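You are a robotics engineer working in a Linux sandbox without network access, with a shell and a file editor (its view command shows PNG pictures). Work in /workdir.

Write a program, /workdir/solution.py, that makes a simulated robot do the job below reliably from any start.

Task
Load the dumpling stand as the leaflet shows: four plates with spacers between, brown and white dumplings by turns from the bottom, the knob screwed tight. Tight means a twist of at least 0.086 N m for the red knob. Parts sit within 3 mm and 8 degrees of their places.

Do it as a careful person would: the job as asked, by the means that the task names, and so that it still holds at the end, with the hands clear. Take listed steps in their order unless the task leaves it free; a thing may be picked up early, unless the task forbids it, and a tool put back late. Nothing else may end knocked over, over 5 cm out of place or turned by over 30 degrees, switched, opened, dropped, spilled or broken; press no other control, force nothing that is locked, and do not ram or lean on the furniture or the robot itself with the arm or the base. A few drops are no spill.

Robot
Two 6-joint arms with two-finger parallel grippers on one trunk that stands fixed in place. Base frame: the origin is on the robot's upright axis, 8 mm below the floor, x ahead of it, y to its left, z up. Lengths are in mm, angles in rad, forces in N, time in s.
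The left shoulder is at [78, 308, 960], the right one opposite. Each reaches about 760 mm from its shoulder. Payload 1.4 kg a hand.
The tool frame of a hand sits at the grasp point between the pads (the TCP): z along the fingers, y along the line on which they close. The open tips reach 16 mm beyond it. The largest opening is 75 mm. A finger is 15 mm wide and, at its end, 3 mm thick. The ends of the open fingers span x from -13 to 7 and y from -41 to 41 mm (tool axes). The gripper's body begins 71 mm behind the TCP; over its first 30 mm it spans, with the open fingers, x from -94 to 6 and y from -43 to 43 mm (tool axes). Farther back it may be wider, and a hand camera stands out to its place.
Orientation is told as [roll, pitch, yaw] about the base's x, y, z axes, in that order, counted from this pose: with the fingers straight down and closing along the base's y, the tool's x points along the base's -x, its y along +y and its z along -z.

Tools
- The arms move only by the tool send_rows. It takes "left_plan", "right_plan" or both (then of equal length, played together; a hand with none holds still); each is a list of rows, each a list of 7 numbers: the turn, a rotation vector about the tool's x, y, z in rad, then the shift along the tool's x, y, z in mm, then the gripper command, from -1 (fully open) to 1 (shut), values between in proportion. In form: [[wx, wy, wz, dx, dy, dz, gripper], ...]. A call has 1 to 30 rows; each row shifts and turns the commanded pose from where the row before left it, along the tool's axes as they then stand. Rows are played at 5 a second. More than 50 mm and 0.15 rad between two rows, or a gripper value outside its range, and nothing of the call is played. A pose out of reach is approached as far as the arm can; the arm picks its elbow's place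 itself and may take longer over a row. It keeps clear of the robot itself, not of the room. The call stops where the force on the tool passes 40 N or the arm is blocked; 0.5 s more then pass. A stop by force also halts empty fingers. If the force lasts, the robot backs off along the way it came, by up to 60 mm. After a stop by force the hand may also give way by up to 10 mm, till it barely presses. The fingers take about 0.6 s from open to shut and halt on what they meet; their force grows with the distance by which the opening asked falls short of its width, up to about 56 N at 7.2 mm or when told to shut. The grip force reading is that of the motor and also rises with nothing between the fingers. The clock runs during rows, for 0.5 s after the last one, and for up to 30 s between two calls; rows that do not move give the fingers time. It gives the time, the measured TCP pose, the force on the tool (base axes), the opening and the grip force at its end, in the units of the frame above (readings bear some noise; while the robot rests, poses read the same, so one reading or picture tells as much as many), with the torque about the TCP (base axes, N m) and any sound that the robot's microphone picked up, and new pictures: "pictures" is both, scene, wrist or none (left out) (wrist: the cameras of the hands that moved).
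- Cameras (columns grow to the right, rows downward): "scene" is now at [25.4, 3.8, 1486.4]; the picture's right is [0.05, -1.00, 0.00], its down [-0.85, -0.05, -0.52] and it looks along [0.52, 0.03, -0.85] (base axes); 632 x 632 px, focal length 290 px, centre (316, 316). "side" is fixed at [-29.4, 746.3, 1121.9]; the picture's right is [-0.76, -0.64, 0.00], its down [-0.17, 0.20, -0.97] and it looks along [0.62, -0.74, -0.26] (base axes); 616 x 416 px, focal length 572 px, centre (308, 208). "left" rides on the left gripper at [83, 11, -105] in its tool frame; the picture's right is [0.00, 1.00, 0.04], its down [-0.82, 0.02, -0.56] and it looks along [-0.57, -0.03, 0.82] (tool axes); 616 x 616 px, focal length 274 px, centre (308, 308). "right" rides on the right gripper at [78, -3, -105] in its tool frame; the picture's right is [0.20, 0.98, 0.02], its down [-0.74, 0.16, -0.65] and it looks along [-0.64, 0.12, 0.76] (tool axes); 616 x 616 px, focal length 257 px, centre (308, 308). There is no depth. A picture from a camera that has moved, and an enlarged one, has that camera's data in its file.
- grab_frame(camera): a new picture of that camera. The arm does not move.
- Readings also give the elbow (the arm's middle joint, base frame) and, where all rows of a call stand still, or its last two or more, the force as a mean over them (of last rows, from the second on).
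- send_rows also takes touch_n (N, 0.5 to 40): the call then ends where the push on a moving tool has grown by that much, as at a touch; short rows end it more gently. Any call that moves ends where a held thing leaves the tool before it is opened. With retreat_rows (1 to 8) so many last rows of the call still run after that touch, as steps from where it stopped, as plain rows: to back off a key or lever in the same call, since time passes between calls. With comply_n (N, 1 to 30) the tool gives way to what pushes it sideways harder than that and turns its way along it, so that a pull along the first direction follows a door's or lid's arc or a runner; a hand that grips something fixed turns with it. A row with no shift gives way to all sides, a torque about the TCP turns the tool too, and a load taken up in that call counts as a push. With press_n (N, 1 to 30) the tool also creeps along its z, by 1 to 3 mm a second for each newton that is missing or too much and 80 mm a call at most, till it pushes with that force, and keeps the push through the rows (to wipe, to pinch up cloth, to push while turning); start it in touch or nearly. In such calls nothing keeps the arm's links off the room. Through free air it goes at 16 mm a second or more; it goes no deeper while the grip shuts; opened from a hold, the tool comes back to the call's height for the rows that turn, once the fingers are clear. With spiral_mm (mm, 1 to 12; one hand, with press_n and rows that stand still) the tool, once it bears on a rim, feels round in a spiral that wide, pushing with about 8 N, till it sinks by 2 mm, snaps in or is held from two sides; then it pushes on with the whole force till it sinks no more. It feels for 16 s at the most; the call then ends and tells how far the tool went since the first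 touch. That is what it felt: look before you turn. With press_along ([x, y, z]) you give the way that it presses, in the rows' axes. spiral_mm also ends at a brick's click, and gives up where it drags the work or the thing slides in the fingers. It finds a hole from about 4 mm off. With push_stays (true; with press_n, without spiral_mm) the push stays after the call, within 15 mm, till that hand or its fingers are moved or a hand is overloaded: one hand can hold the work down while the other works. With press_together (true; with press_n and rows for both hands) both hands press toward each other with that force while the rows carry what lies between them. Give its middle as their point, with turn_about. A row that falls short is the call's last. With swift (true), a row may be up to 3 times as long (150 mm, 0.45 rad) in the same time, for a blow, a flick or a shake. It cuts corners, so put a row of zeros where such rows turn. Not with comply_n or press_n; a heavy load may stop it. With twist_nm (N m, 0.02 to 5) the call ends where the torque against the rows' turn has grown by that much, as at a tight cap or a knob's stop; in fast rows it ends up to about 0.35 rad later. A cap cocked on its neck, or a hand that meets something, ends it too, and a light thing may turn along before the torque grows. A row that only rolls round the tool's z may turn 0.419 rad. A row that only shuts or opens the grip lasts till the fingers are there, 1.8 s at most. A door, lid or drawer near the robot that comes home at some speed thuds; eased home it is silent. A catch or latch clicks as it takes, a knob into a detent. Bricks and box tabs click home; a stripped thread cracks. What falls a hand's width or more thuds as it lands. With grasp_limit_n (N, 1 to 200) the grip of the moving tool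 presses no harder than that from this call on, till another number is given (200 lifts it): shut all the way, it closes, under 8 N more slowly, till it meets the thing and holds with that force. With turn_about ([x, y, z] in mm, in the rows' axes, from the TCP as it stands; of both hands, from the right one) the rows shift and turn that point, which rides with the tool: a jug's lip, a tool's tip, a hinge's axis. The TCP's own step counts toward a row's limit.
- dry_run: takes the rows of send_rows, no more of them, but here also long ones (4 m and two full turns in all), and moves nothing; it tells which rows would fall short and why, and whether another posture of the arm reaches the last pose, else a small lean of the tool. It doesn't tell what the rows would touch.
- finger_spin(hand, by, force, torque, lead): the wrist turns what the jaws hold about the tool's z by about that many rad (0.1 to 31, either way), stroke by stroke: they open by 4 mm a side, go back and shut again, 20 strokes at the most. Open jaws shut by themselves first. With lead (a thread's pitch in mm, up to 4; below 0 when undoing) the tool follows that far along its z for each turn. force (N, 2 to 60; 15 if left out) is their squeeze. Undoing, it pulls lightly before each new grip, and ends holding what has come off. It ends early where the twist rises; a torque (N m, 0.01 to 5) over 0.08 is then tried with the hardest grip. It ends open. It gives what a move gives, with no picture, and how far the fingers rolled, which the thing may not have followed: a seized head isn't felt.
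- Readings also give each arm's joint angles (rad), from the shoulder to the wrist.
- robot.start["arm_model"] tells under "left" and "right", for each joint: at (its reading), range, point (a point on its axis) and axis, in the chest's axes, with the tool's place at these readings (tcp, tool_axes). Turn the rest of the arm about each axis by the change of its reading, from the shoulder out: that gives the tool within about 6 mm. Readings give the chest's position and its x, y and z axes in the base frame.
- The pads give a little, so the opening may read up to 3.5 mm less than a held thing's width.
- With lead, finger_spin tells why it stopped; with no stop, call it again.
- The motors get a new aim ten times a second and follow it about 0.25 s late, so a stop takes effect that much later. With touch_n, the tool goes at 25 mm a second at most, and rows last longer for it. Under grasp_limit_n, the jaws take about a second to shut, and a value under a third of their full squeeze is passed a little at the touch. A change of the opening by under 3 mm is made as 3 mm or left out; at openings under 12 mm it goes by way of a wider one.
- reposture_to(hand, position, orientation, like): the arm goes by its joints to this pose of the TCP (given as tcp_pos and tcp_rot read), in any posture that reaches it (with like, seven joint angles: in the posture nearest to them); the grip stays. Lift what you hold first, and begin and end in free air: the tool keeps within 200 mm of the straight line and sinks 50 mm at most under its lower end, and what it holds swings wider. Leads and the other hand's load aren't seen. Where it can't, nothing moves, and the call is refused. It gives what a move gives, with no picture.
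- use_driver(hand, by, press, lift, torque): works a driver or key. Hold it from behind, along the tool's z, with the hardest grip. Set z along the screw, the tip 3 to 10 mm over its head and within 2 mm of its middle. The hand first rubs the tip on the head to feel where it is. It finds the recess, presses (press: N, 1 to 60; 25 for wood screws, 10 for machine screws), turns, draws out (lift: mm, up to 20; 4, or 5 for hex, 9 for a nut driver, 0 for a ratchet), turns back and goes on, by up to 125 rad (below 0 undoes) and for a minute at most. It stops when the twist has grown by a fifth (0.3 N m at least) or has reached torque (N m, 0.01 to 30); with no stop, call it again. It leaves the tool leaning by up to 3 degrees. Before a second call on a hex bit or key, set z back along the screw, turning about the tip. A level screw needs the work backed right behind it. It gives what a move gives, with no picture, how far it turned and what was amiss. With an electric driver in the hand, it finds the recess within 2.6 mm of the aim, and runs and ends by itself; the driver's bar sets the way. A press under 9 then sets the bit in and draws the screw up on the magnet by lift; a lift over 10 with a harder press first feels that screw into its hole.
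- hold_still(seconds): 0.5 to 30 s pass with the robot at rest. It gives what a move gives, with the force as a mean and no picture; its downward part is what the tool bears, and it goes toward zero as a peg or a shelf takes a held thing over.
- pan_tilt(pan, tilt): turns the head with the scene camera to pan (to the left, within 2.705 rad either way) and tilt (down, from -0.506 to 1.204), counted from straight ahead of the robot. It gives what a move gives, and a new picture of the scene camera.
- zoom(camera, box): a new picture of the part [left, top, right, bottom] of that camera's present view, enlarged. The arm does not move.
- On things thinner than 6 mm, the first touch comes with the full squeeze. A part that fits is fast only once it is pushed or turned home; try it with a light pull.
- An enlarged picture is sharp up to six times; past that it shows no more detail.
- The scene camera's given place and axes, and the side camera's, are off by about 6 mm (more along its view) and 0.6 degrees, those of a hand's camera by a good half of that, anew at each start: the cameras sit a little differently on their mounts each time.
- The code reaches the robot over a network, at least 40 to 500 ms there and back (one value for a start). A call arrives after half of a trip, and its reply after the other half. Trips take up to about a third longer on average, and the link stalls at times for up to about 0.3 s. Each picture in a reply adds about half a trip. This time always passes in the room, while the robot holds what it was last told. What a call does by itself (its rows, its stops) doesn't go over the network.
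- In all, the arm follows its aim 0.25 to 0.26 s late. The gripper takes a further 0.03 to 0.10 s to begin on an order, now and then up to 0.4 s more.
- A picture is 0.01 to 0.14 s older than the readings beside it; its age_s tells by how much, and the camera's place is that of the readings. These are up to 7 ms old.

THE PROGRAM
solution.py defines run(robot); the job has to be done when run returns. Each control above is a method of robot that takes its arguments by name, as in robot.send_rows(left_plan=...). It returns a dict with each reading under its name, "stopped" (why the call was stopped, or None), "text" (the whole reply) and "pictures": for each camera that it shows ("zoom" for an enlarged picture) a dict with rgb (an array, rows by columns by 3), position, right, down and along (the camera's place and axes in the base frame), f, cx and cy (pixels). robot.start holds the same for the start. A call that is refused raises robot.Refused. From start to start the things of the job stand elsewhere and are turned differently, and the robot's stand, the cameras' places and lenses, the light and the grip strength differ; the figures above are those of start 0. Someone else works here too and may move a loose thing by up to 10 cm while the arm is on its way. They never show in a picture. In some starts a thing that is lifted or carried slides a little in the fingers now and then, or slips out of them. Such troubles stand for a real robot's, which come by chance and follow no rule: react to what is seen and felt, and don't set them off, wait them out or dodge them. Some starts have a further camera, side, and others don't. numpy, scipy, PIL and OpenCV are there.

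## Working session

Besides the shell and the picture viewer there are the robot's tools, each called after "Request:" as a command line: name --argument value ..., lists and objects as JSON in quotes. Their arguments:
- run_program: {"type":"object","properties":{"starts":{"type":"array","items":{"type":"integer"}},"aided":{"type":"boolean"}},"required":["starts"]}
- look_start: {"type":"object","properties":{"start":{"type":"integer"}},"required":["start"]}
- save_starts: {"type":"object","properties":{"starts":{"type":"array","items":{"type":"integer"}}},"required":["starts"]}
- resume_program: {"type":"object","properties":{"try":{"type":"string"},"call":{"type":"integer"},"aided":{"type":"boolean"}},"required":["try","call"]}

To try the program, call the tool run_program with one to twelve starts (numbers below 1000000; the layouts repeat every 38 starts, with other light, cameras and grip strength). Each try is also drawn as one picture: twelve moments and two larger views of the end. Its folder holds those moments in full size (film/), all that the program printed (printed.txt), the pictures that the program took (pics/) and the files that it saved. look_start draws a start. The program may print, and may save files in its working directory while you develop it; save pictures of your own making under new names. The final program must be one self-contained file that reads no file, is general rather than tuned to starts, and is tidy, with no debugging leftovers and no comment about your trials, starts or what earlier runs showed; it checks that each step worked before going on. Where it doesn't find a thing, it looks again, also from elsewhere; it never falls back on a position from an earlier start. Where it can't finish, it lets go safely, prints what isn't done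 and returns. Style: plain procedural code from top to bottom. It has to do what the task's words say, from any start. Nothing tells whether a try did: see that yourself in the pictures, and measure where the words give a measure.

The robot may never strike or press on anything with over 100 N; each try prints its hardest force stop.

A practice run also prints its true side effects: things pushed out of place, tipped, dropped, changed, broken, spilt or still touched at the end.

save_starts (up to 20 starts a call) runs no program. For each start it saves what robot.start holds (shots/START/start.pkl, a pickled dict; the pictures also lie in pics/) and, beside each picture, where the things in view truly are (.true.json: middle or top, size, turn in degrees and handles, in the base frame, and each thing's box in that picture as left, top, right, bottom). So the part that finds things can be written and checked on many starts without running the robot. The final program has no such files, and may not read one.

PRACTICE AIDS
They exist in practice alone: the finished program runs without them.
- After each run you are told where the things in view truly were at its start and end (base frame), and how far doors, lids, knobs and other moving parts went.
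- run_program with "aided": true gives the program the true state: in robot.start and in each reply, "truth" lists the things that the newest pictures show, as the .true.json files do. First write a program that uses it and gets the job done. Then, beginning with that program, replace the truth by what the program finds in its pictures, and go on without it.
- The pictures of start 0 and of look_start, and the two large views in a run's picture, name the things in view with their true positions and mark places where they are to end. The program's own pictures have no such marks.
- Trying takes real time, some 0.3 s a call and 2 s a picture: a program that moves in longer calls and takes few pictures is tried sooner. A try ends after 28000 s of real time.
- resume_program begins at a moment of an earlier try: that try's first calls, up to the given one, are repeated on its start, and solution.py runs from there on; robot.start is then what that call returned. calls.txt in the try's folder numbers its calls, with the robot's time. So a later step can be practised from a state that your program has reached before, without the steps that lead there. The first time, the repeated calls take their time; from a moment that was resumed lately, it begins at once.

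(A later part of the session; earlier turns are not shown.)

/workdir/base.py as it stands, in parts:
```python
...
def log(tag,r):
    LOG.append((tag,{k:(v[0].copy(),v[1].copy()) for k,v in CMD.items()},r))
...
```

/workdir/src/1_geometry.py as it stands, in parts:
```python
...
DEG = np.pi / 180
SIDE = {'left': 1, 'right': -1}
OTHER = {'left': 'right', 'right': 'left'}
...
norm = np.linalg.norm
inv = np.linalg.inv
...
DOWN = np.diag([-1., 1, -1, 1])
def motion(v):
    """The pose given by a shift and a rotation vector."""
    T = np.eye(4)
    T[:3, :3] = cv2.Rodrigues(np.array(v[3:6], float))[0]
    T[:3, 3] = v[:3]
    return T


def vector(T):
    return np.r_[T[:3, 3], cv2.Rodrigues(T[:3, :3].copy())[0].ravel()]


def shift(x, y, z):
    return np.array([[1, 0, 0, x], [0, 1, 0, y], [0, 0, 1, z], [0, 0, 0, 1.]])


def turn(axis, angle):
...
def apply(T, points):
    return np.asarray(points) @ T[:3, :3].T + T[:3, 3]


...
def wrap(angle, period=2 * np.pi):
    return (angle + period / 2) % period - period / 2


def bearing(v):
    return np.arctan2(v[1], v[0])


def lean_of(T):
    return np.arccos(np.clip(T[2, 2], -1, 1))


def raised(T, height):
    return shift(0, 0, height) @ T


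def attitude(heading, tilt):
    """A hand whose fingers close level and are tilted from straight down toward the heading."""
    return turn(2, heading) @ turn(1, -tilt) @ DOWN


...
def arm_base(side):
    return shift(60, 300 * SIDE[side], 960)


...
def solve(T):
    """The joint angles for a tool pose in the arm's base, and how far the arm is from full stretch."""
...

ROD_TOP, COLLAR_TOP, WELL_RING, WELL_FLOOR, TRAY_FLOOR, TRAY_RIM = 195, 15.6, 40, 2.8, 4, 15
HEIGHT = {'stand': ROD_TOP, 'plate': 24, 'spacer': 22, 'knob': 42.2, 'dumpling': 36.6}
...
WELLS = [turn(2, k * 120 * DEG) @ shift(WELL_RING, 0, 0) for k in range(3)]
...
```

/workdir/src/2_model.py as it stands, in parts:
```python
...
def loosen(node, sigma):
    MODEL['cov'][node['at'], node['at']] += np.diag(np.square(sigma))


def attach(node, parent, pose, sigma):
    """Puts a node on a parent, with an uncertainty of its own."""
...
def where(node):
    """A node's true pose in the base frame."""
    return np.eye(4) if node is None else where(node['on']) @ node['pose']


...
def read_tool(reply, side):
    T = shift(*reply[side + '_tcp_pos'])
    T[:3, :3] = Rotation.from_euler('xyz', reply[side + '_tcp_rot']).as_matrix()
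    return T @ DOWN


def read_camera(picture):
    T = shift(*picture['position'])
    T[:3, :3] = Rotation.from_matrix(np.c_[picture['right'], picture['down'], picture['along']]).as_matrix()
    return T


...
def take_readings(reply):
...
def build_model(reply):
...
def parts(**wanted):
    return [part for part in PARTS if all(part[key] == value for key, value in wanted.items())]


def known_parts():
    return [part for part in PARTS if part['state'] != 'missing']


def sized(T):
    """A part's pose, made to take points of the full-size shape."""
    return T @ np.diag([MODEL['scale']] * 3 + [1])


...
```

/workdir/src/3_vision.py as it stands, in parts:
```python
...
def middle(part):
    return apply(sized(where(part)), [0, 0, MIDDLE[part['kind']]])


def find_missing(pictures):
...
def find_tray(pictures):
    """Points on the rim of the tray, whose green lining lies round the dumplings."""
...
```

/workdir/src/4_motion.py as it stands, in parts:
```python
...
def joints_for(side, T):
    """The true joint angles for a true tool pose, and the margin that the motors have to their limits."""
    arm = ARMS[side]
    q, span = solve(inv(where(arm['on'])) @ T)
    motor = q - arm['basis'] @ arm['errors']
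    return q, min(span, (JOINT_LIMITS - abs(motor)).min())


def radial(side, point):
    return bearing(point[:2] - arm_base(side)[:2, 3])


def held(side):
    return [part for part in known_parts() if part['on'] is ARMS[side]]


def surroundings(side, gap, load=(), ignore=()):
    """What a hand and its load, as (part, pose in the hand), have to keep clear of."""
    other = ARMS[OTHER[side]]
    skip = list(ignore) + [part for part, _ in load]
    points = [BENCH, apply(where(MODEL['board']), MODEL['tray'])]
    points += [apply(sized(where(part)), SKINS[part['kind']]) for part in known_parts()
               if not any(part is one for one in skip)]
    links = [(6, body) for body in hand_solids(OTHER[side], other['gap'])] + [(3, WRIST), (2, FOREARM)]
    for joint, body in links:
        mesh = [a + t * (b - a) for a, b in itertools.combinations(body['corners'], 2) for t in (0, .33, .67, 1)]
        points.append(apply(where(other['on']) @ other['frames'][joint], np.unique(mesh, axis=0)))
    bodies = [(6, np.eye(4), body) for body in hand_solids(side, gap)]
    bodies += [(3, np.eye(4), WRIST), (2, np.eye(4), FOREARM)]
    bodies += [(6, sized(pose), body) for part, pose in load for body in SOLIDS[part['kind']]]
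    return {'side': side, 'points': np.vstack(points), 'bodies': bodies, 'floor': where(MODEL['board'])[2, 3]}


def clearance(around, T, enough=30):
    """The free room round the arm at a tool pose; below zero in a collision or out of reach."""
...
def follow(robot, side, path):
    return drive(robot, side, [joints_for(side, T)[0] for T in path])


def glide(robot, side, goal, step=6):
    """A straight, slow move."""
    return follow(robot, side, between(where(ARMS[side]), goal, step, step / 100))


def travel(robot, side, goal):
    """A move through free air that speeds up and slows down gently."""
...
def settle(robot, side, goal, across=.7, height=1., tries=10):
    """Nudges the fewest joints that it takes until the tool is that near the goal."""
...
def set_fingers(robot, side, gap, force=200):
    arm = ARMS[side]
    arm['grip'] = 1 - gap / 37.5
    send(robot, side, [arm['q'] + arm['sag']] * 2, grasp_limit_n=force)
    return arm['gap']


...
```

View /workdir/pics/m.png

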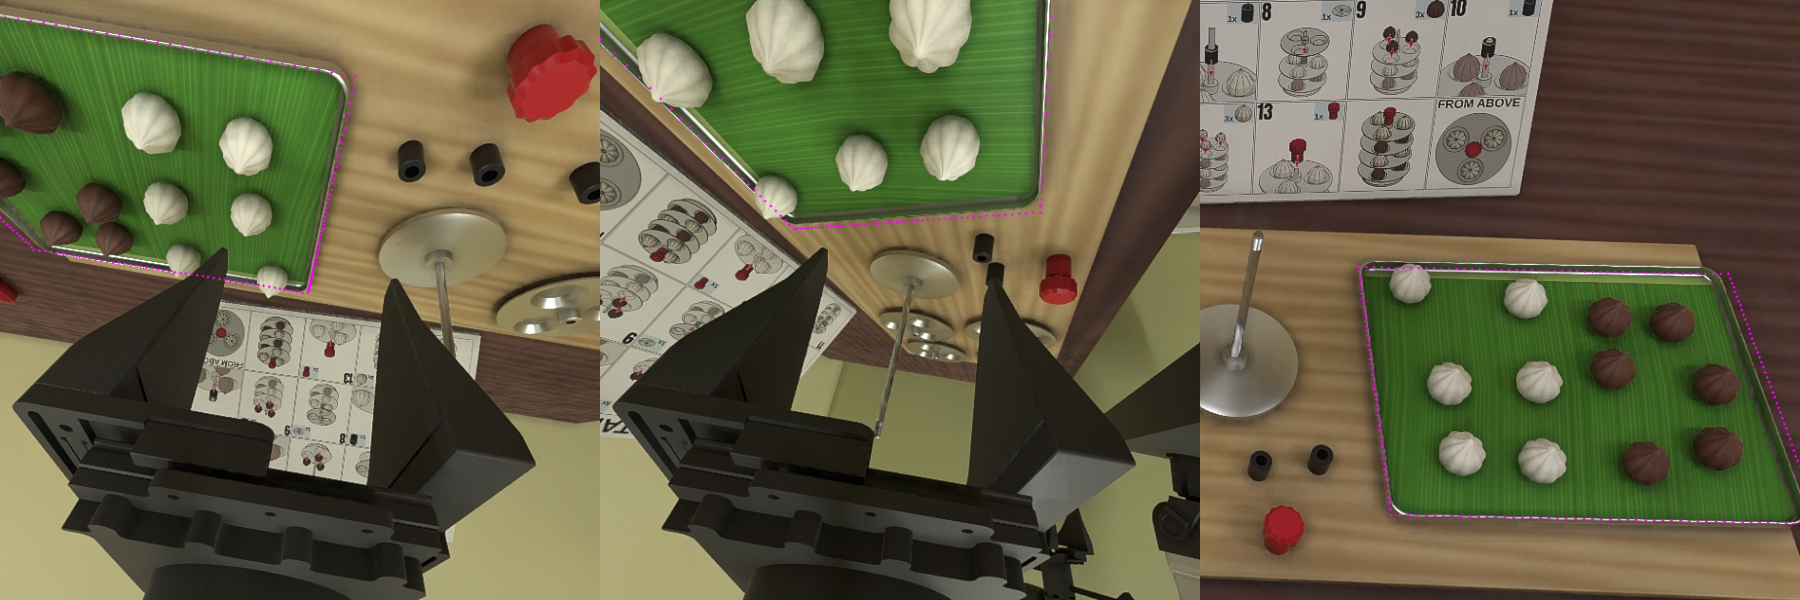

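```bash
cd /workdir && sed -i 's/2.8, 4, 15$/2.8, 4, 14/' src/1_geometry.py && cat > src/5_task.py <<'E'


# ---------------------------------------------------------------- getting to know the scene

def park(robot, side):
    travel(robot, side, shift(230, 470 * SIDE[side], 1010) @ attitude(40 * DEG * SIDE[side], 15 * DEG))


def survey(robot):
    """Parks the arms, looks the table over and finds every part that is not where it was."""
    for side in SIDE:
        park(robot, side)
    pictures = [look(robot, 'scene', [480, y, 750], 540) for y in (0, 330, -330)]
    find_missing(pictures)
    find_tray(pictures)


def view(robot, side, point, distance, swing, tilt):
    """Brings a hand's camera to about that view of a point, swung away from the other arm."""
    around = surroundings(side, 75)
    options = []
    for far, aside, lean in itertools.product((0, 40, 80, 120, -40), (0, -12, 12, -24), (0, -10, 10, 20)):
        T = (shift(*point) @ attitude(radial(side, point) - SIDE[side] * (swing + aside) * DEG, (tilt + lean) * DEG)
             @ shift(.34 * (distance + far) - 83, 0, 105 - .94 * (distance + far)))
        options.append((3 * clearance(around, T, 45) - abs(far) / 4 - abs(aside) - abs(lean), T))
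    ARMS[side]['grip'] = -1
    travel(robot, side, max(options, key=lambda option: option[0])[1])


def on_rod(height):
    return apply(sized(where(MODEL['stand'])), [0, 0, height])


def watch(robot, side):
    view(robot, side, on_rod(120), 350, 30, 42)


def calibrate(robot):
    for side in SIDE:
        for offset, distance, swing, tilt in (((-40, 60, 0), 330, 0, 25), ((-60, 280, 0), 250, -30, 20),
                                              ((-40, -80, 0), 250, -25, 35), ((0, 120, 0), 230, 35, 40)):
            view(robot, side, on_rod(0) + np.multiply(offset, (1, SIDE[side], 1)), distance, swing, tilt * 1.)
            look(robot, side)
        watch(robot, side)
        look(robot, side)
        if side == 'left':
            park(robot, side)


# ---------------------------------------------------------------- picking and placing

PAD = shift(-6.7, 0, -14)
GRIP_HEIGHT = {'plate': 14.5, 'spacer': 9, 'dumpling': 11.3, 'knob': 26}
GRIP_WIDTH = {'plate': 18, 'spacer': 18, 'dumpling': 36, 'knob': 31}
GRIP_FORCE = {'plate': 40, 'spacer': 25, 'dumpling': 4, 'knob': 30}
TILTS = {'plate': (55,), 'spacer': (55,), 'dumpling': (30, 37, 44, 50), 'knob': (50, 55)}
SWINGS = np.arange(-70, 71, 10) * DEG


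def heading_of(T):
    return bearing(T[:3, 1]) - np.pi / 2


def gripping(part, heading, tilt):
    point = apply(sized(where(part)), [0, 0, GRIP_HEIGHT[part['kind']]])
    return shift(*point) @ attitude(heading, tilt) @ PAD


def placing(in_hand, point, heading):
    """The tool pose that holds a part upright at a point."""
    return shift(*point) @ turn(2, heading - heading_of(inv(in_hand))) @ inv(in_hand)


def ease(around, poses):
    """How good a set of poses is: by free room first, then by distance from the joints' limits."""
    room = min(clearance(around, T, 10) for T in poses)
    margin = min(joints_for(around['side'], T)[1] for T in poses)
    return room + 3 * min(room - 3, 0) + 15 * min(margin, .35) if room > 0 else -np.inf


def plan(choices, point, lift, yaw=None):
    """The best part, arm, grip and heading to bring one of the choices to a point from above."""
    best = (-np.inf,)
    for part, side in itertools.product(choices, SIDE):
        kind = part['kind']
        gap = GRIP_WIDTH[kind] * MODEL['scale']
        at_pick = surroundings(side, gap + 10, ignore=[part], alone=True)
        at_place = surroundings(side, gap + 6, alone=True, ignore=[part] + parts(state='placed', kind='plate')
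                                + [MODEL['stand']] * (kind != 'dumpling'))
        for tilt in np.array(TILTS[kind]) * DEG:
            picks, places = [], []
            for swing in SWINGS:
                heading = radial(side, middle(part)) + swing
                T = gripping(part, heading, tilt)
                picks.append((ease(at_pick, [T, raised(T, 50)]) - 2 * swing ** 2, heading))
                heading = radial(side, point) + swing
                T = placing(inv(T) @ where(part), point, heading)
                places.append((ease(at_place, [T, raised(T, lift)]) - 2 * swing ** 2, heading))
            for (a, first), (b, second) in itertools.product(picks, places):
                score = a + b
                if yaw is not None:
                    score -= 8 * abs(wrap(bearing(where(part)[:3, 0]) + second - first - yaw, 120 * DEG))
                if score > best[0]:
                    best = (score, part, side, first, tilt, second)
    if len(best) == 1:
        raise RuntimeError(f"no {choices[0]['kind']} can be reached")
    trace('plan', best)
    return best[1:]


def pick(robot, side, part, heading, tilt):
    """Picks a part up. False if it is not there or not held."""
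    arm, kind = ARMS[side], part['kind']
    width = GRIP_WIDTH[kind] * MODEL['scale']
    arm['grip'] = 1 - (width + 12) / 37.5
    travel(robot, side, raised(gripping(part, heading, tilt), 45))
    look(robot, side)
    if not part['seen']:
        return False
    glide(robot, side, raised(gripping(part, heading, tilt), 20))
    settle(robot, side, raised(gripping(part, heading, tilt), 18), 1.5, 4)
    glide(robot, side, raised(gripping(part, heading, tilt), 2), 4)
    look(robot, side)
    settle(robot, side, gripping(part, heading, tilt), .9, .6)
    gap = set_fingers(robot, side, 0, GRIP_FORCE[kind])
    trace('note', 'gap', gap, width)
    if not width - 7 < gap < width + 3:
        set_fingers(robot, side, width + 12)
        glide(robot, side, raised(where(arm), 50))
        return False
    in_hand = inv(where(arm)) @ where(part)
    in_hand = shift(0, -apply(sized(in_hand), [0, 0, GRIP_HEIGHT[kind]])[1], 0) @ in_hand
    attach(part, arm, in_hand, [1, 1, .7, .03, .03, .05])
    part['state'] = 'held'
    glide(robot, side, raised(where(arm), 50))
    look(robot, side)
    return bool(part['seen'])


def touched_stand():
    """After a touch the stand may stand a little elsewhere, and its top plate may have turned."""
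    stand = MODEL['stand']
    x, y, z = stand['pose'][:3, 3]
    attach(stand, MODEL['board'], shift(x, y, 0) @ turn(2, bearing(stand['pose'][:3, 0])), [2, 2, .5, .003, .003, 0])
    for plate in MODEL['tiers'][-1:]:
        loosen(plate, [.2, .2, .1, .015, .015, .05])


def look_from_both(robot, side, point, width=260):
    look(robot, OTHER[side], point, width)
    look(robot, side)


def let_go(robot, side, part, parent):
    set_fingers(robot, side, ARMS[side]['gap'] + 7)
    attach(part, parent, inv(where(parent)) @ where(part), [1, 1, 2, .03, .03, .03])
    part['state'] = 'placed'


def thread(robot, side, part, heading, height):
    """Lowers the held part over the rod to that height."""
    arm = ARMS[side]
    travel(robot, side, placing(part['pose'], on_rod(ROD_TOP + 25), heading))
    look_from_both(robot, side, on_rod(130))
    settle(robot, side, placing(part['pose'], on_rod(ROD_TOP + 6), heading), .7, 2)
    look_from_both(robot, side, on_rod(ROD_TOP), 170)
    settle(robot, side, placing(part['pose'], on_rod(ROD_TOP + 1), heading), .5, 1.5)
    levels = np.r_[ROD_TOP - 7, np.linspace(ROD_TOP - 22, height + 1.5, int((ROD_TOP - height) / 35) + 2)]
    for level in levels:
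        glide(robot, side, placing(part['pose'], on_rod(level), heading), 3)
        trace('peek', robot, OTHER[side])
    let_go(robot, side, part, MODEL['stand'])
    glide(robot, side, where(arm) @ shift(0, 0, -60))
    touched_stand()
    look_from_both(robot, side, on_rod(100))
    trace('note', 'placed', vector(part['pose']), height * MODEL['scale'])


def well_point(plate, index):
    return apply(sized(where(plate)) @ WELLS[index], [0, 0, WELL_FLOOR])


def well_angle(plate, index):
    """Where a well lies round the rod, counted from the side that faces the right arm."""
    return wrap(bearing(well_point(plate, index) - on_rod(0)) - radial('right', on_rod(0)) - np.pi)


def set_in(robot, side, part, heading, plate, index):
    """Sets the held dumpling into a well."""
    def goal(height):
        return placing(part['pose'], well_point(plate, index) + [0, 0, height], heading)

    travel(robot, side, goal(30))
    look_from_both(robot, side, well_point(plate, index), 200)
    glide(robot, side, goal(5), 4)
    look_from_both(robot, side, well_point(plate, index), 200)
    settle(robot, side, goal(1.2), .6, .8)
    let_go(robot, side, part, plate)
    glide(robot, side, raised(where(ARMS[side]), 25) @ shift(0, 0, -30))
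    touched_stand()
    look_from_both(robot, side, well_point(plate, index), 200)
    trace('note', 'placed', part['pose'][:3, 3] - MODEL['scale'] * WELLS[index][:3, 3], lean_of(part['pose']) / DEG)


def turn_plate(robot, plate, index, goal):
    """Turns the top plate with the shut fingertips in an empty well."""
    side = 'right'

    def pose(angle, height):
        toward = radial(side, on_rod(0))
        point = apply(shift(*where(plate)[:3, 3]) @ sized(turn(2, toward + angle)), [-WELL_RING, 0, 6.5 + height])
        return shift(*point) @ attitude(toward + .45 * angle, 50 * DEG) @ PAD

    ARMS[side]['grip'] = 1
    angle = well_angle(plate, index)
    travel(robot, side, pose(angle, 25))
    look_from_both(robot, side, middle(plate), 200)
    glide(robot, side, pose(angle, 2), 4)
    settle(robot, side, pose(angle, 0), 2, .6)
    way = np.sign(goal - angle)
    for extra in (14 * DEG * way, 0, 0, 0):
        left = goal - well_angle(plate, index)
        trace('note', 'turn left', left / DEG)
        if way * left < 1.5 * DEG:
            break
        arc = np.linspace(angle, angle + left + extra, int(abs(left + extra) / (4 * DEG)) + 3)[1:]
        for some in np.array_split(arc, len(arc) // 10 + 1):
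            follow(robot, side, [pose(a, 0) for a in some])
        angle = arc[-1]
        plate['pose'] = plate['pose'] @ turn(2, left - extra / 2)
        loosen(plate, [0, 0, 0, .015, .015, .1])
        loosen(MODEL['stand'], [1, 1, 0, 0, 0, 0])
        look(robot, OTHER[side], middle(plate), 200)
    glide(robot, side, pose(angle, 45))


def load_tier(robot, tier):
    height = COLLAR_TOP + tier * (HEIGHT['plate'] + HEIGHT['spacer'])
    yaw = radial('right', on_rod(0))
    plate, side, first, tilt, second = plan(parts(kind='plate', state='loose'), on_rod(height), ROD_TOP + 25 - height, yaw)
    watch(robot, OTHER[side])
    assert pick(robot, side, plate, first, tilt)
    off = wrap(yaw - bearing((placing(plate['pose'], on_rod(0), second) @ plate['pose'])[:3, 0]), 120 * DEG)
    thread(robot, side, plate, second + np.clip(off, -.1, .1), height)
    MODEL['tiers'].append(plate)
    empty = [0, 1, 2]
    for goal in (-60 * DEG, -60 * DEG, 60 * DEG):
        watch(robot, 'left')
        index = min(empty, key=lambda i: abs(well_angle(plate, i) - .5 * goal))
        if abs(well_angle(plate, index) - goal) > 10 * DEG:
            turn_plate(robot, plate, index, goal)
        choices = parts(colour=('brown', 'white')[tier % 2], state='loose')
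        part, side, first, tilt, second = plan(choices, well_point(plate, index), 30)
        assert pick(robot, side, part, first, tilt)
        set_in(robot, side, part, second, plate, index)
        empty.remove(index)
    if tier < 3:
        height += HEIGHT['plate']
        part, side, first, tilt, second = plan(parts(kind='spacer', state='loose'), on_rod(height), ROD_TOP + 25 - height)
        watch(robot, OTHER[side])
        assert pick(robot, side, part, first, tilt)
        thread(robot, side, part, second, height)


def job(robot):
    build_model(robot.start)
    MODEL['tiers'] = []
    picture = take_readings(robot.pan_tilt(pan=0, tilt=1))['pictures']['scene']
    attach(CAMERAS['scene'], None, read_camera(picture), [5, 5, 8, .01, .01, .01])
    survey(robot)
    calibrate(robot)
    for tier in range(4):
        load_tier(robot, tier)
E
python3 - <<'E'
f='/workdir/src/4_motion.py'; s=open(f).read()
s=s.replace("load=(), ignore=()):","load=(), ignore=(), alone=False):").replace("    for joint, body in links:\n","    for joint, body in [] if alone else links:\n")
open(f,'w').write(s)
E
cat > src/9_dev.py <<'E'


import pickle, sys, os, traceback, time, copy
np.set_printoptions(precision=2, suppress=True, linewidth=250)
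DEV = {'n': 0, 'fits': [], 'log': [], 'out': None, 't': 0}
def say(*a):
    if DEV['out'] is None: DEV['out'] = open('trace.txt', 'w')
    print(f"[{DEV['n']} {DEV['t']:.0f}s]", *[f'{x:.2f}' if isinstance(x, float) else x for x in a], file=DEV['out'], flush=True)
def nm(p): return (p['colour'] if p['kind'] == 'dumpling' else p['kind'])[:2] + str([i for i, x in enumerate(PARTS) if x is p][0])
def caller():
    f = sys._getframe(2); o = []
    while f and f.f_code.co_name not in ('run', 'job'): o.append(f.f_code.co_name); f = f.f_back
    return '<'.join(o[1:3])
def trace(what, *a):
    if what == 'fit': DEV['fits'].append(a)
    elif what == 'look':
        pic = a[1]; im = pic['rgb'].copy(); F = [t for t in DEV['fits'] if t[0] is pic]; DEV['fits'] = []
        for t in F:
            ok = t[3] >= .55 and t[4] <= 30
            for u in t[2][::2]: cv2.circle(im, tuple(int(v) for v in np.clip((u - .5) * 16, -1e5, 1e5)), 8, (0, 255, 255) if ok else (255, 0, 255), -1, cv2.LINE_AA, 4)
        cv2.imwrite(f"o{DEV['n']:04d}.jpg", im[::(1 if a[0] == 'scene' else -1), ::(1 if a[0] == 'scene' else -1), ::-1], [1, 90])
        say('look', a[0], caller(), f"s={MODEL['scale']:.3f}", len(F), ' '.join(f"{nm(t[1])}{'*' * (t[1]['state'] == 'held')}:{t[3]:.2f}/{t[4]:.0f}" + ('(%.1f %.1f %.1f|%.1f %.1f)' % (*t[7][:3], norm(t[7][3:5]) / DEG, t[7][5] / DEG) if t[1]['state'] == 'held' or t[4] > 8 else '') for t in F if t[1]['state'] == 'held' or t[3] < .55 or t[4] > 8))
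    elif what == 'drive': say('  drive', a[0], a[1], a[2].astype(int), (a[3] * 1e3).round(1), 'F', DEV['last'].get(a[0] + '_ft_force'), 'gap', DEV['last'].get(a[0] + '_finger_gap'))
    elif what == 'settle': say(' settle', caller(), *a)
    elif what == 'plan': b = a[0]; say('PLAN', float(b[0]), nm(b[1]), middle(b[1]).round(), b[2], np.degrees(b[3:]).round())
    elif what == 'note': say('NOTE', *a)
    elif what == 'peek':
        p = a[0].grab_frame(camera=a[1])['pictures'][a[1]]; cv2.imwrite(f"o{DEV['n']:04d}.jpg", p['rgb'][::-1, ::-1, ::-1], [1, 90]); say('peek')
class Proxy:
    def __init__(s, robot): s.r = robot; s.start = robot.start; s.Refused = robot.Refused; s.truth = {}; s.keep('start', {}, robot.start)
    def keep(s, name, kw, r):
        DEV['log'].append((name, kw, {k: ({c: {a: b for a, b in p.items() if a != 'rgb'} for c, p in v.items()} if k == 'pictures' else v) for k, v in r.items()}))
        if 'time_s' in r: DEV['t'] = r['time_s']; DEV['last'] = r
        extra = [l for l in r['text'].split('\n') if l and not l.startswith(('left_', 'right_', 'time_s', 'chest', 'head')) and 'times; it has' not in l]
        if extra and name != 'start': say('TEXT', name, extra)
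        for i, t in enumerate(r.get('truth') or []):
            v = (*t['centre'], t.get('tilt'), t.get('yaw')); old = s.truth.setdefault(t['name'], set())
            if v not in old and name != 'start' and (DEV['n'] > 30 or t['name'] == 'stand foot'): say('TRUTH', t['name'], v)
            old.add(v)
    def __getattr__(s, name):
        def call(**kw):
            r = getattr(s.r, name)(**kw); DEV['n'] += 1; s.keep(name, kw, r); return r
        return call
_run = globals().get('run', job)
def run(robot):
    try: _run(Proxy(robot))
    except BaseException: say(traceback.format_exc()); print(traceback.format_exc()[-400:])
    finally: pickle.dump(DEV['log'], open('log.pkl', 'wb'))
E
cat > fake.py <<'E'
# kinematic stand-in for the robot, to shake out programming errors without a run
import sys,os,pickle,glob,time
st=sys.argv[1]
for f in sorted(glob.glob('/workdir/src/[1-9]_*.py')): exec(compile(open(f).read(),f,'exec'))
L=pickle.load(open(f'/workdir/runs/008_start{st}/log.pkl','rb'))
os.makedirs(f'/tmp/fake{st}',exist_ok=True); os.chdir(f'/tmp/fake{st}')
Z=[r for t,c,r in L if t=='zoom']; Z=[Z[1],Z[2],Z[0]]
class Fake:
    Refused=KeyError; start=L[0][2]; aim={h:read_tool(L[0][2],h) for h in SIDE}; gap={h:75 for h in SIDE}; t=0
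    def read(s):
        r={'stopped':None,'text':'','time_s':s.t}
        for h in SIDE:
            T=s.aim[h]; q=solve(inv(arm_base(h))@T)[0]; k=SIDE[h]
            r.update({h+'_tcp_pos':T[:3,3],h+'_tcp_rot':Rotation.from_matrix((T@DOWN)[:3,:3]).as_euler('xyz'),h+'_joint angles':[-k*q[0],q[1],0,q[2],q[3],k*q[4]+np.pi/2,-k*q[5]],h+'_finger_gap':s.gap[h],h+'_moment':[0,0,0],h+'_ft_force':[0,0,0]})
        return r
    def pan_tilt(s,**k): return dict(s.read(),pictures=[r for t,c,r in L if t=='scene'][0]['pictures'])
    def zoom(s,**k): return Z.pop(0)
    def grab_frame(s,camera): return s.start
    def send_rows(s,**k):
        for h in SIDE:
            for row in k.get(h+'_plan',[]):
                assert norm(row[:3])<=.15 and norm(row[3:6])<=50 and abs(row[6])<=1
                s.aim[h]=s.aim[h]@motion(row[3:6]+row[:3]); s.t+=.2
                near=[GRIP_WIDTH[p['kind']]*MODEL['scale'] for p in known_parts() if p['kind'] in GRIP_WIDTH and (p['on'] is ARMS[h] or norm(apply(sized(where(p)),[0,0,GRIP_HEIGHT[p['kind']]])-(where(ARMS[h])@inv(PAD))[:3,3])<12)]
                s.gap[h]=max([37.5*(1-row[6])]+near)
        s.t+=.8
        return s.read()
FRICTION=FRICTION*1e-3
_look=look
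def look(robot,name,point=None,width=0):
    if Z: return _look(robot,name,point,width)
    DEV['pics']=DEV.get('pics',0)+1
    for p in PARTS: p['seen']=True
t0=time.time(); run(Fake()); print(st,'calls',DEV['n'],'pics',DEV.get('pics'),'sim',round(DEV['t']),'cpu',round(time.time()-t0))
E
export OMP_NUM_THREADS=1 OPENBLAS_NUM_THREADS=1; echo 11 19 | xargs -n1 -P2 python3 fake.py; grep PLAN /tmp/fake19/trace.txt
```

```text
~~~~^^^^^^^^^^^^^^^^^^^^^^^^^^^^^^^^^^^^^^^^^^^^^^^^^^^^^^^^
  File "/workdir/src/4_motion.py", line 135, in travel
    path = [where(arm)] + route(around, where(arm), goal)
                          ~~~~~^^^^^^^^^^^^^^^^^^^^^^^^^^
  File "/workdir/src/4_motion.py", line 80, in route
    raise RuntimeError(f"the {around['side']} arm finds no free way")
RuntimeError: the left arm finds no free way

19 calls 52 pics 19 sim 117 cpu 14
~~~~^^^^^^^^^^^^^^^^^^^^^^^^^^^^^^^^^^^^^^^^^^^^^^^^^^^^^^^^
  File "/workdir/src/4_motion.py", line 135, in travel
    path = [where(arm)] + route(around, where(arm), goal)
                          ~~~~~^^^^^^^^^^^^^^^^^^^^^^^^^^
  File "/workdir/src/4_motion.py", line 80, in route
    raise RuntimeError(f"the {around['side']} arm finds no free way")
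RuntimeError: the left arm finds no free way

11 calls 144 pics 68 sim 314 cpu 20
[17 57s] PLAN 30.37 pl0 [340. 207. 764.] right [61. 55. 28.]
[52 117s] PLAN 30.50 br7 [496. -75. 771.] left [-41.  44. -30.]
```

```bash
cd /workdir && python3 - <<'E'
f='/workdir/src/5_task.py'; s=open(f).read()
s=s.replace("""    for part, side in itertools.product(choices, SIDE):
        kind = part['kind']
""","""    kind = choices[0]['kind']
    for part, side in itertools.product(choices, {'plate': ['left'], 'dumpling': ['right']}.get(kind, SIDE)):
""")
open(f,'w').write(s)
E
export OMP_NUM_THREADS=1 OPENBLAS_NUM_THREADS=1; sed -i 's/print(traceback.format_exc()\[-400:\])/print(traceback.format_exc().splitlines()[-1])/' src/9_dev.py;  echo 11 19 6 10 7 16 | xargs -n1 -P2 python3 fake.py; grep PLAN /tmp/fake19/trace.txt
```

```text
11 calls 355 pics 197 sim 772 cpu 24
19 calls 353 pics 197 sim 758 cpu 24
RuntimeError: the right arm finds no free way
6 calls 76 pics 41 sim 191 cpu 18
10 calls 350 pics 197 sim 751 cpu 23
RuntimeError: no spacer can be reached
7 calls 87 pics 50 sim 208 cpu 15
16 calls 360 pics 197 sim 783 cpu 26
[17 57s] PLAN 27.19 pl2 [450. 391. 764.] left [-37.  55. -29.]
[45 107s] PLAN 30.26 br5 [ 557. -128.  770.] right [19. 44. 22.]
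[65 154s] PLAN 30.26 br7 [496. -75. 771.] right [27. 50. 22.]
[76 178s] PLAN 30.26 br6 [417. -88. 771.] right [31. 50. 55.]
[87 201s] PLAN 24.20 sp18 [361.  80. 764.] right [52. 55. -2.]
[112 243s] PLAN 27.18 pl3 [482. 250. 764.] left [-57.  55. -39.]
[137 289s] PLAN 30.44 wh12 [ 501. -216.  771.] right [11. 50. 32.]
[157 336s] PLAN 30.44 wh13 [ 517. -276.  771.] right [ 3. 50. 32.]
[168 365s] PLAN 30.26 wh15 [ 437. -218.  771.] right [12. 50. 55.]
[179 390s] PLAN 23.81 sp19 [383.  46. 764.] right [47. 55. -2.]
[202 427s] PLAN 23.62 pl0 [340. 207. 764.] left [52. 55. 21.]
[228 479s] PLAN 30.26 br8 [ 489. -147.  771.] right [20. 50. 22.]
[248 525s] PLAN 30.26 br10 [ 442. -146.  771.] right [22. 44. 22.]
[259 550s] PLAN 30.26 br9 [546. -58. 771.] right [27. 44. 55.]
[270 575s] PLAN 23.21 sp20 [407. -10. 764.] left [-42.  55. -29.]
[290 612s] PLAN 26.11 pl1 [303. 376. 764.] left [ 77.  55. -19.]
[311 654s] PLAN 30.44 wh16 [ 460. -284.  771.] right [ 2. 50. 32.]
[331 702s] PLAN 30.26 wh11 [ 586. -261.  771.] right [ 4. 37. 22.]
[342 732s] PLAN 30.26 wh14 [ 575. -194.  771.] right [12. 44. 55.]
```

```bash
cd /workdir && cat > mk.sh <<'E'
#!/bin/sh
cat /workdir/src/[1-9]_*.py "$@" > /workdir/solution.py
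E
chmod +x mk.sh; ./mk.sh; grep -v -e drive -e settle /tmp/fake6/trace.txt | tail -22 | cut -c1-150; grep PLAN /tmp/fake7/trace.txt
```

```text
[76 191s] NOTE placed [ 0.03 -0.08  3.84] 0.19
[76 191s] PLAN 30.01 br8 [ 342. -466.  768.] right [-50.  44.  45.]
[76 191s] Traceback (most recent call last):
  File "/workdir/src/9_dev.py", line 46, in run
    try: _run(Proxy(robot))
         ~~~~^^^^^^^^^^^^^^
  File "/workdir/src/5_task.py", line 273, in job
    load_tier(robot, tier)
    ~~~~~~~~~^^^^^^^^^^^^^
  File "/workdir/src/5_task.py", line 254, in load_tier
    assert pick(robot, side, part, first, tilt)
           ~~~~^^^^^^^^^^^^^^^^^^^^^^^^^^^^^^^^
  File "/workdir/src/5_task.py", line 116, in pick
    travel(robot, side, raised(gripping(part, heading, tilt), 45))
    ~~~~~~^^^^^^^^^^^^^^^^^^^^^^^^^^^^^^^^^^^^^^^^^^^^^^^^^^^^^^^^
  File "/workdir/src/4_motion.py", line 135, in travel
    path = [where(arm)] + route(around, where(arm), goal)
                          ~~~~~^^^^^^^^^^^^^^^^^^^^^^^^^^
  File "/workdir/src/4_motion.py", line 80, in route
    raise RuntimeError(f"the {around['side']} arm finds no free way")
RuntimeError: the right arm finds no free way

[17 58s] PLAN 23.81 pl3 [434. 196. 760.] left [-26.  55. -31.]
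[45 110s] PLAN 30.44 br9 [ 483. -225.  767.] right [10. 50. 21.]
[65 157s] PLAN 30.44 br10 [ 428. -231.  767.] right [11. 50. 21.]
[76 183s] PLAN 29.95 br8 [ 415. -177.  767.] right [19. 44. 55.]
```

Request:
run_program --starts '[11,19]' --aided true

```text
start 11: the program ran to its end; ended at 363 s after 217 calls; force stops 0; side effects: none; picture: runs/009_start11/film.png
truly, at the start (base frame, mm): stand foot middle [539.0, -97.0, 836.0], turned -98.0 degrees; steamer plate middle [543.0, 88.0, 754.0], turned 48.0 degrees; brown dumpling middle [479.0, -413.0, 765.0], turned -31.0 degrees; brown dumpling middle [418.0, -396.0, 765.0], turned -117.0 degrees; brown dumpling middle [356.0, -407.0, 765.0], turned 65.0 degrees; black spacer middle [380.0, -20.0, 753.0], turned 141.0 degrees; steamer plate middle [548.0, 253.0, 754.0], turned -119.0 degrees; white dumpling middle [513.0, -299.0, 765.0], turned 121.0 degrees; white dumpling middle [443.0, -295.0, 765.0], turned 36.0 degrees; white dumpling middle [363.0, -272.0, 765.0], turned 89.0 degrees; black spacer middle [370.0, -67.0, 753.0], turned 131.0 degrees; steamer plate middle [395.0, 99.0, 754.0], turned 104.0 degrees; brown dumpling middle [494.0, -369.0, 765.0], turned -155.0 degrees; brown dumpling middle [439.0, -349.0, 765.0], turned -138.0 degrees; brown dumpling middle [384.0, -335.0, 765.0], turned 64.0 degrees; black spacer middle [372.0, -120.0, 753.0], turned -107.0 degrees
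truly, at the end (base frame, mm): stand foot middle [539.0, -97.0, 836.0], turned -98.0 degrees; steamer plate middle [533.0, 59.0, 754.0], turned 48.0 degrees; brown dumpling middle [479.0, -413.0, 765.0], turned -31.0 degrees; brown dumpling middle [525.0, -127.0, 788.0], turned -102.0 degrees; brown dumpling middle [546.0, -60.0, 780.0], turned 53.0 degrees; black spacer middle [539.0, -97.0, 793.0], turned 143.0 degrees; steamer plate middle [548.0, 253.0, 754.0], turned -119.0 degrees; white dumpling middle [513.0, -299.0, 765.0], turned 121.0 degrees; white dumpling middle [443.0, -295.0, 765.0], turned 36.0 degrees; white dumpling middle [363.0, -272.0, 765.0], turned 89.0 degrees; black spacer middle [370.0, -67.0, 753.0], turned 131.0 degrees; steamer plate middle [539.0, -97.0, 771.0], turned 50.0 degrees; brown dumpling middle [494.0, -369.0, 765.0], turned -155.0 degrees; brown dumpling middle [439.0, -349.0, 765.0], turned -138.0 degrees; brown dumpling middle [506.0, -85.0, 788.0], turned 65.0 degrees; black spacer middle [372.0, -120.0, 753.0], turned -107.0 degrees
AssertionError

start 19: the program ran to its end; ended at 149 s after 66 calls; force stops 0; side effects: none; picture: runs/009_start19/film.png
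truly, at the start (base frame, mm): stand foot middle [512.0, 56.0, 830.0], turned -69.0 degrees; steamer plate middle [492.0, 257.0, 750.0], turned -9.0 degrees; brown dumpling middle [422.0, -88.0, 760.0], turned 103.0 degrees; brown dumpling middle [504.0, -75.0, 760.0], turned -60.0 degrees; brown dumpling middle [554.0, -58.0, 760.0], turned -113.0 degrees; black spacer middle [367.0, 84.0, 749.0], turned 61.0 degrees; steamer plate middle [460.0, 402.0, 750.0], turned -121.0 degrees; white dumpling middle [442.0, -221.0, 760.0], turned 40.0 degrees; white dumpling middle [506.0, -219.0, 760.0], turned 15.0 degrees; white dumpling middle [583.0, -197.0, 760.0], turned -168.0 degrees; black spacer middle [388.0, 49.0, 749.0], turned 69.0 degrees; steamer plate middle [347.0, 214.0, 750.0], turned 41.0 degrees; brown dumpling middle [447.0, -147.0, 760.0], turned -156.0 degrees; brown dumpling middle [496.0, -149.0, 760.0], turned 14.0 degrees; brown dumpling middle [565.0, -130.0, 760.0], turned 131.0 degrees; black spacer middle [413.0, -8.0, 749.0], turned -65.0 degrees
truly, at the end (base frame, mm): stand foot middle [511.0, 52.0, 830.0], turned -74.0 degrees; steamer plate middle [492.0, 257.0, 750.0], turned -9.0 degrees; brown dumpling middle [422.0, -88.0, 760.0], turned 103.0 degrees; brown dumpling middle [504.0, -75.0, 760.0], turned -60.0 degrees; brown dumpling middle [554.0, -58.0, 760.0], turned -113.0 degrees; black spacer middle [367.0, 84.0, 749.0], turned 61.0 degrees; steamer plate middle [581.0, 33.0, 759.0], turned -119.0 degrees; white dumpling middle [442.0, -221.0, 760.0], turned 40.0 degrees; white dumpling middle [506.0, -219.0, 760.0], turned 15.0 degrees; white dumpling middle [583.0, -197.0, 760.0], turned -168.0 degrees; black spacer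 middle [388.0, 49.0, 749.0], turned 69.0 degrees; steamer plate middle [347.0, 214.0, 750.0], turned 41.0 degrees; brown dumpling middle [447.0, -147.0, 760.0], turned -156.0 degrees; brown dumpling middle [496.0, -149.0, 760.0], turned 14.0 degrees; brown dumpling middle [565.0, -130.0, 760.0], turned 131.0 degrees; black spacer middle [413.0, -8.0, 749.0], turned -65.0 degrees
RuntimeError: the left arm was stopped: stopped in row 5 (left hand): the held thing left the tool; the commanded pose is now the measured one
```

```bash
cd /workdir; sed -n 1,200p runs/009_start11/trace.txt | grep -v TEXT | cut -c1-170 | sed -n 24,125p; grep TEXT runs/009_start11/trace.txt | cut -d']' -f2- | sort | uniq -c | sort -rn | head -8 | cut -c1-200
```

```text
[25 70s] look right calibrate s=0.944 16 pl0:0.32/1
[26 74s]   drive right 12 [ 1 -1 -1  1  1 -1] [ 5.3 -1.3 -2.   2.3 -1.4  8. ] F [-0.1, 0.4, -0.5] gap 74.90
[27 74s] look right calibrate s=0.944 10 pl0:0.23/2
[27 74s] PLAN 24.39 pl3 [396.  93. 756.] left [-52.  55. -40.]
[29 84s]   drive left 28 [ 1  1  1 -1 -1  1] [ 2.5  5.8 -0.2 -7.2  1.  -7.4] F [-0.1, -0.2, 0.6] gap 29.40
[30 84s] look left pick<load_tier s=0.945 19 pl0:0.29/1
[31 86s]   drive left 5 [ 1  1  1 -1 -1 -1] [-2.4  2.1 -4.1  0.8  3.9  6.5] F [0.3, -0.9, -0.1] gap 29.40
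[31 86s]  settle pick<load_tier left 0 [ 1.04 -0.39 -2.09]
[32 88s]   drive left 5 [-1  1 -1 -1  1  1] [ 1.  -0.1  2.7  3.9 -8.4  1.7] F [-0.9, 0.8, 1.1] gap 29.40
[33 88s] look left pick<load_tier s=0.945 15 pl0:0.49/4 wh11:0.51/0
[34 90s]   drive left 1 [-1  0  0  1  1 -1] [-3.3 -0.   0.  -0.6  2.9  1.3] F [-0.4, 0.6, -0.3] gap 29.40
[34 90s]  settle pick<load_tier left 1 [-0.02 -0.77 -0.  ]
[35 91s] TRUTH steamer plate (395.0, 99.0, 754.0, 0, 106.0)
[35 91s] NOTE gap 17.20 16.99
[36 94s] TRUTH steamer plate (392.0, 101.0, 800.0, 1, 106.0)
[36 94s]   drive left 9 [ 1 -1 -1  1 -1  1] [-2.3 -6.8  0.6 -7.2  4.2 -3.3] F [0.3, -0.1, -1.7] gap 17.20
[37 94s] look left pick<load_tier s=0.945 12 pl3*:0.85/1(-0.5 0.6 0.2|0.1 2.7) pl0:0.32/1 br7:0.50/1
[38 100s] TRUTH steamer plate (536.0, -96.0, 957.0, 1, 112.0)
[38 100s]   drive left 21 [-1  1 -1 -1 -1 -1] [ 2.9  0.4 -9.3 -2.2 -8.  -0.5] F [-2.0, 1.7, -0.9] gap 17.20
[39 100s] look right look_from_both<thread s=0.945 4 pl3*:0.70/1(-0.5 -0.4 0.6|0.1 -0.3) pl0:0.10/1 pl2:0.51/1
[40 100s] look left look_from_both<thread s=0.945 10 pl3*:0.86/0(0.0 0.1 0.0|0.0 0.0)
[41 102s] TRUTH steamer plate (537.0, -96.0, 944.0, 0, 113.0)
[41 102s]   drive left 1 [ 0  0  1 -1  1 -1] [  0.   -0.    2.3 -10.2  -0.6  -0.3] F [0.3, -0.7, -0.7] gap 17.20
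[42 103s] TRUTH steamer plate (538.0, -96.0, 945.0, 0, 113.0)
[42 103s]   drive left 1 [ 0  0  0 -1  0  0] [ 0.   0.  -0.  -5.7 -0.   0. ] F [-0.8, 0.3, 0.2] gap 17.20
[43 104s] TRUTH steamer plate (538.0, -97.0, 946.0, 1, 113.0)
[43 104s]   drive left 1 [ 0  0  0 -1  0  1] [-0.  -0.   0.  -1.6  0.  -3.5] F [-1.1, 0.1, -1.3] gap 17.20
[43 104s]  settle thread<load_tier left 3 [ 0.38 -0.05  0.  ]
[44 104s] look right look_from_both<thread s=0.946 3 pl3*:0.73/1(-0.3 -0.3 -0.1|0.1 -0.1) pl0:0.12/1
[45 104s] look left look_from_both<thread s=0.946 9 pl3*:0.87/0(-0.0 0.1 -0.0|0.0 0.0)
[46 106s] TRUTH steamer plate (539.0, -97.0, 942.0, 1, 113.0)
[46 106s]   drive left 1 [0 1 0 0 0 1] [-0.  -0.3 -0.   0.  -0.   2.5] F [-1.4, 0.8, -0.1] gap 17.20
[46 106s]  settle thread<load_tier left 1 [ 0.07  0.01 -0.09]
[47 108s] TRUTH stand foot (539.0, -98.0, 836.0, 1, -98.0)
[47 108s] TRUTH steamer plate (540.0, -99.0, 939.0, 1, 112.0)
[47 108s]   drive left 3 [ 1  1  1 -1 -1 -1] [ 2.8  0.6  8.6  2.7  3.8 -1.3] F [-0.8, 0.1, 1.2] gap 17.20
[48 108s] peek
[49 110s] TRUTH steamer plate (539.0, -96.0, 918.0, 0, 112.0)
[49 110s]   drive left 7 [ 1  1  1 -1  1 -1] [ 0.5 -0.9 -7.5  6.2 -2.1  1.6] F [-1.1, -0.1, -0.5] gap 17.20
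[50 110s] peek
[51 113s] TRUTH steamer plate (539.0, -97.0, 895.0, 0, 112.0)
[51 113s]   drive left 8 [ 1  1  1 -1 -1  1] [ 0.4 -3.5  5.3 -6.2  5.5 -1.7] F [0.1, -0.7, 0.5] gap 17.20
[52 113s] peek
[53 116s] TRUTH steamer plate (538.0, -97.0, 870.0, 0, 112.0)
[53 116s]   drive left 8 [ 0  1  1 -1  1 -1] [ 0.  -0.2 -3.4  2.7  4.9 -0.5] F [-0.3, 0.1, -0.3] gap 17.20
[54 116s] peek
[55 119s] TRUTH steamer plate (539.0, -96.0, 846.0, 0, 113.0)
[55 119s]   drive left 8 [-1  1  1 -1  1 -1] [-0.6  0.3 -2.6  2.8 -5.9  5.2] F [1.2, -0.3, -0.3] gap 17.20
[56 119s] peek
[57 122s] TRUTH steamer plate (539.0, -97.0, 823.0, 0, 112.0)
[57 122s]   drive left 9 [-1  1  1 -1 -1  1] [ 0.6  1.8  2.3 -4.8 -1.9  1. ] F [0.1, 0.2, 0.0] gap 17.20
[58 122s] peek
[59 125s] TRUTH steamer plate (538.0, -97.0, 796.0, 0, 112.0)
[59 125s]   drive left 9 [ 1  1  1 -1 -1  1] [ 1.4 -1.9 -1.   2.2  1.9 -0.6] F [0.0, 0.5, 0.0] gap 17.20
[60 125s] peek
[61 128s] TRUTH steamer plate (539.0, -97.0, 772.0, 0, 112.0)
[61 128s]   drive left 8 [-1  1  1 -1  1 -1] [-0.  -2.7  1.   0.7 -3.6 -0.5] F [-0.8, 0.4, 0.6] gap 17.20
[62 128s] peek
[63 129s] TRUTH steamer plate (539.0, -97.0, 771.0, 0, 112.0)
[64 132s]   drive left 11 [ 1 -1  1 -1 -1  1] [ 0.3 -4.8  9.3  7.7  0.4  0.6] F [1.3, -1.6, -1.1] gap 24.10
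[65 132s] look right look_from_both<thread s=0.946 3 pl0:0.04/0
[66 132s] look left look_from_both<thread s=0.946 12 
[66 132s] NOTE placed [ 0.43  0.16 14.92 -0.    0.    0.33] 14.76
[67 137s]   drive left 14 [ 1  1 -1  1 -1  1] [ 2.4  2.6  4.6  7.  -4.1  6.8] F [-2.9, -0.5, -1.9] gap 74.90
[67 137s] PLAN 30.01 br9 [ 355. -412.  761.] right [-41.  44.   6.]
[68 144s]   drive right 25 [-1  1  1 -1 -1  1] [ 0.6 -2.4  0.6 -6.3 -9.1 -0.6] F [-0.8, 0.5, 1.3] gap 45.90
[69 144s] look right pick<load_tier s=0.946 8 
[70 146s]   drive right 4 [ 1  1  1 -1 -1 -1] [-1.5  3.4 -5.6 -1.8 -2.2  4.2] F [-0.1, 1.0, 0.7] gap 45.90
[71 148s]   drive right 1 [-1  1  0 -1  0  0] [ 1.4 -3.3  0.  -4.   0.  -0. ] F [-0.3, 0.5, 0.9] gap 45.90
[71 148s]  settle pick<load_tier right 1 [1.26 0.63 1.29]
[72 149s]   drive right 4 [ 1  1  1 -1 -1  1] [-2.7 -0.5  4.  -8.   0.9 -4.5] F [0.7, -0.6, 2.1] gap 45.90
[73 149s] look right pick<load_tier s=0.946 7 
[74 151s]   drive right 1 [ 0  1  0 -1 -1  0] [ 0.  -3.1  0.   7.8  0.7  0. ] F [-1.1, 0.3, 1.2] gap 45.90
[75 152s]   drive right 1 [0 0 0 1 0 0] [ 0.  -0.  -0.  -1.8  0.   0. ] F [-0.2, -0.1, -0.6] gap 45.90
[75 152s]  settle pick<load_tier right 2 [0.2  0.29 0.7 ]
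[76 153s] TRUTH brown dumpling (355.0, -409.0, 765.0, 0, 66.0)
[76 153s] NOTE gap 31.40 34.05
[77 156s] TRUTH brown dumpling (358.0, -409.0, 816.0, 0, 66.0)
[77 156s]   drive right 9 [ 1 -1 -1  1  0  1] [-1.5  2.2  5.2  0.1  0.   0.2] F [-0.2, -0.1, -1.0] gap 25.70
[78 156s] look right pick<load_tier s=0.946 8 br9*:0.64/1(0.2 -0.3 0.1|0.5 0.0)
[79 162s] TRUTH brown dumpling (509.0, -76.0, 810.0, 4, 113.0)
[79 162s]   drive right 24 [ 1  1 -1 -1  1 -1] [-0.6  2.   4.2 -5.7  5.1 -7.1] F [-1.8, -1.0, 0.8] gap 25.70
[80 162s] look left look_from_both<set_in s=0.946 4 br9*:0.82/5(-1.1 -2.0 1.6|0.6 -0.2)
[81 162s] look right look_from_both<set_in s=0.946 6 pl0:0.20/0 pl2:0.49/1 br9*:0.54/2(0.1 -0.0 -0.5|0.1 -0.0)
[82 166s] TRUTH brown dumpling (508.0, -75.0, 783.0, 4, 114.0)
[82 166s]   drive right 7 [ 1  1  1 -1  1 -1] [-0.2  0.9 -8.2  5.1  2.5  4.9] F [-0.2, -0.6, 1.1] gap 25.70
[83 166s] look left look_from_both<set_in s=0.946 4 br9*:1.00/0(-0.1 -0.4 0.2|0.1 -0.0)
[84 166s] look right look_from_both<set_in s=0.946 6 pl0:0.31/1 br9*:0.73/2(0.0 -0.1 -0.5|0.2 0.0)
[85 168s] TRUTH brown dumpling (509.0, -74.0, 781.0, 4, 113.0)
[85 168s]   drive right 1 [ 0  1  0 -1  0  1] [ 0.   0.1  0.  -0.8  0.   2.5] F [-0.7, -0.2, 0.6] gap 25.70
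[85 168s]  settle set_in<load_tier right 1 [-0.22  0.16 -0.25]
[86 169s] TRUTH brown dumpling (511.0, -74.0, 780.0, 0, 113.0)
[87 172s] TRUTH brown dumpling (510.0, -75.0, 780.0, 0, 117.0)
[87 172s]   drive right 9 [ 1 -1  1  1 -1  1] [ 4.7 -5.4 -1.4  9.3 -8.4  3.4] F [1.7, 0.5, -1.5] gap 32.70
[88 172s] look left look_from_both<set_in s=0.946 4 
[89 172s] look right look_from_both<set_in s=0.946 6 pl0:0.17/0 pl2:0.55/0
[89 172s] NOTE placed [ 1.04 -1.06  3.54] 0.91
     58  TEXT grab_frame ['taken']
     24  TEXT send_rows ["right joints allow a turn about the tool's z of: [2.443, -1.745]"]
     15  TEXT send_rows ["left joints allow a turn about the tool's z of: [2.094, -1.92]"]
     14  TEXT send_rows ["right joints allow a turn about the tool's z of: [2.618, -1.571]"]
     14  TEXT send_rows ["right joints allow a turn about the tool's z of: [1.571, -2.618]"]
     13  TEXT send_rows ["right joints allow a turn about the tool's z of: [2.094, -2.094]"]
      7  TEXT send_rows ["right joints allow a turn about the tool's z of: [1.745, -2.618]"]
      6  TEXT send_rows ["right joints allow a turn about the tool's z of: [2.269, -1.745]"]
```

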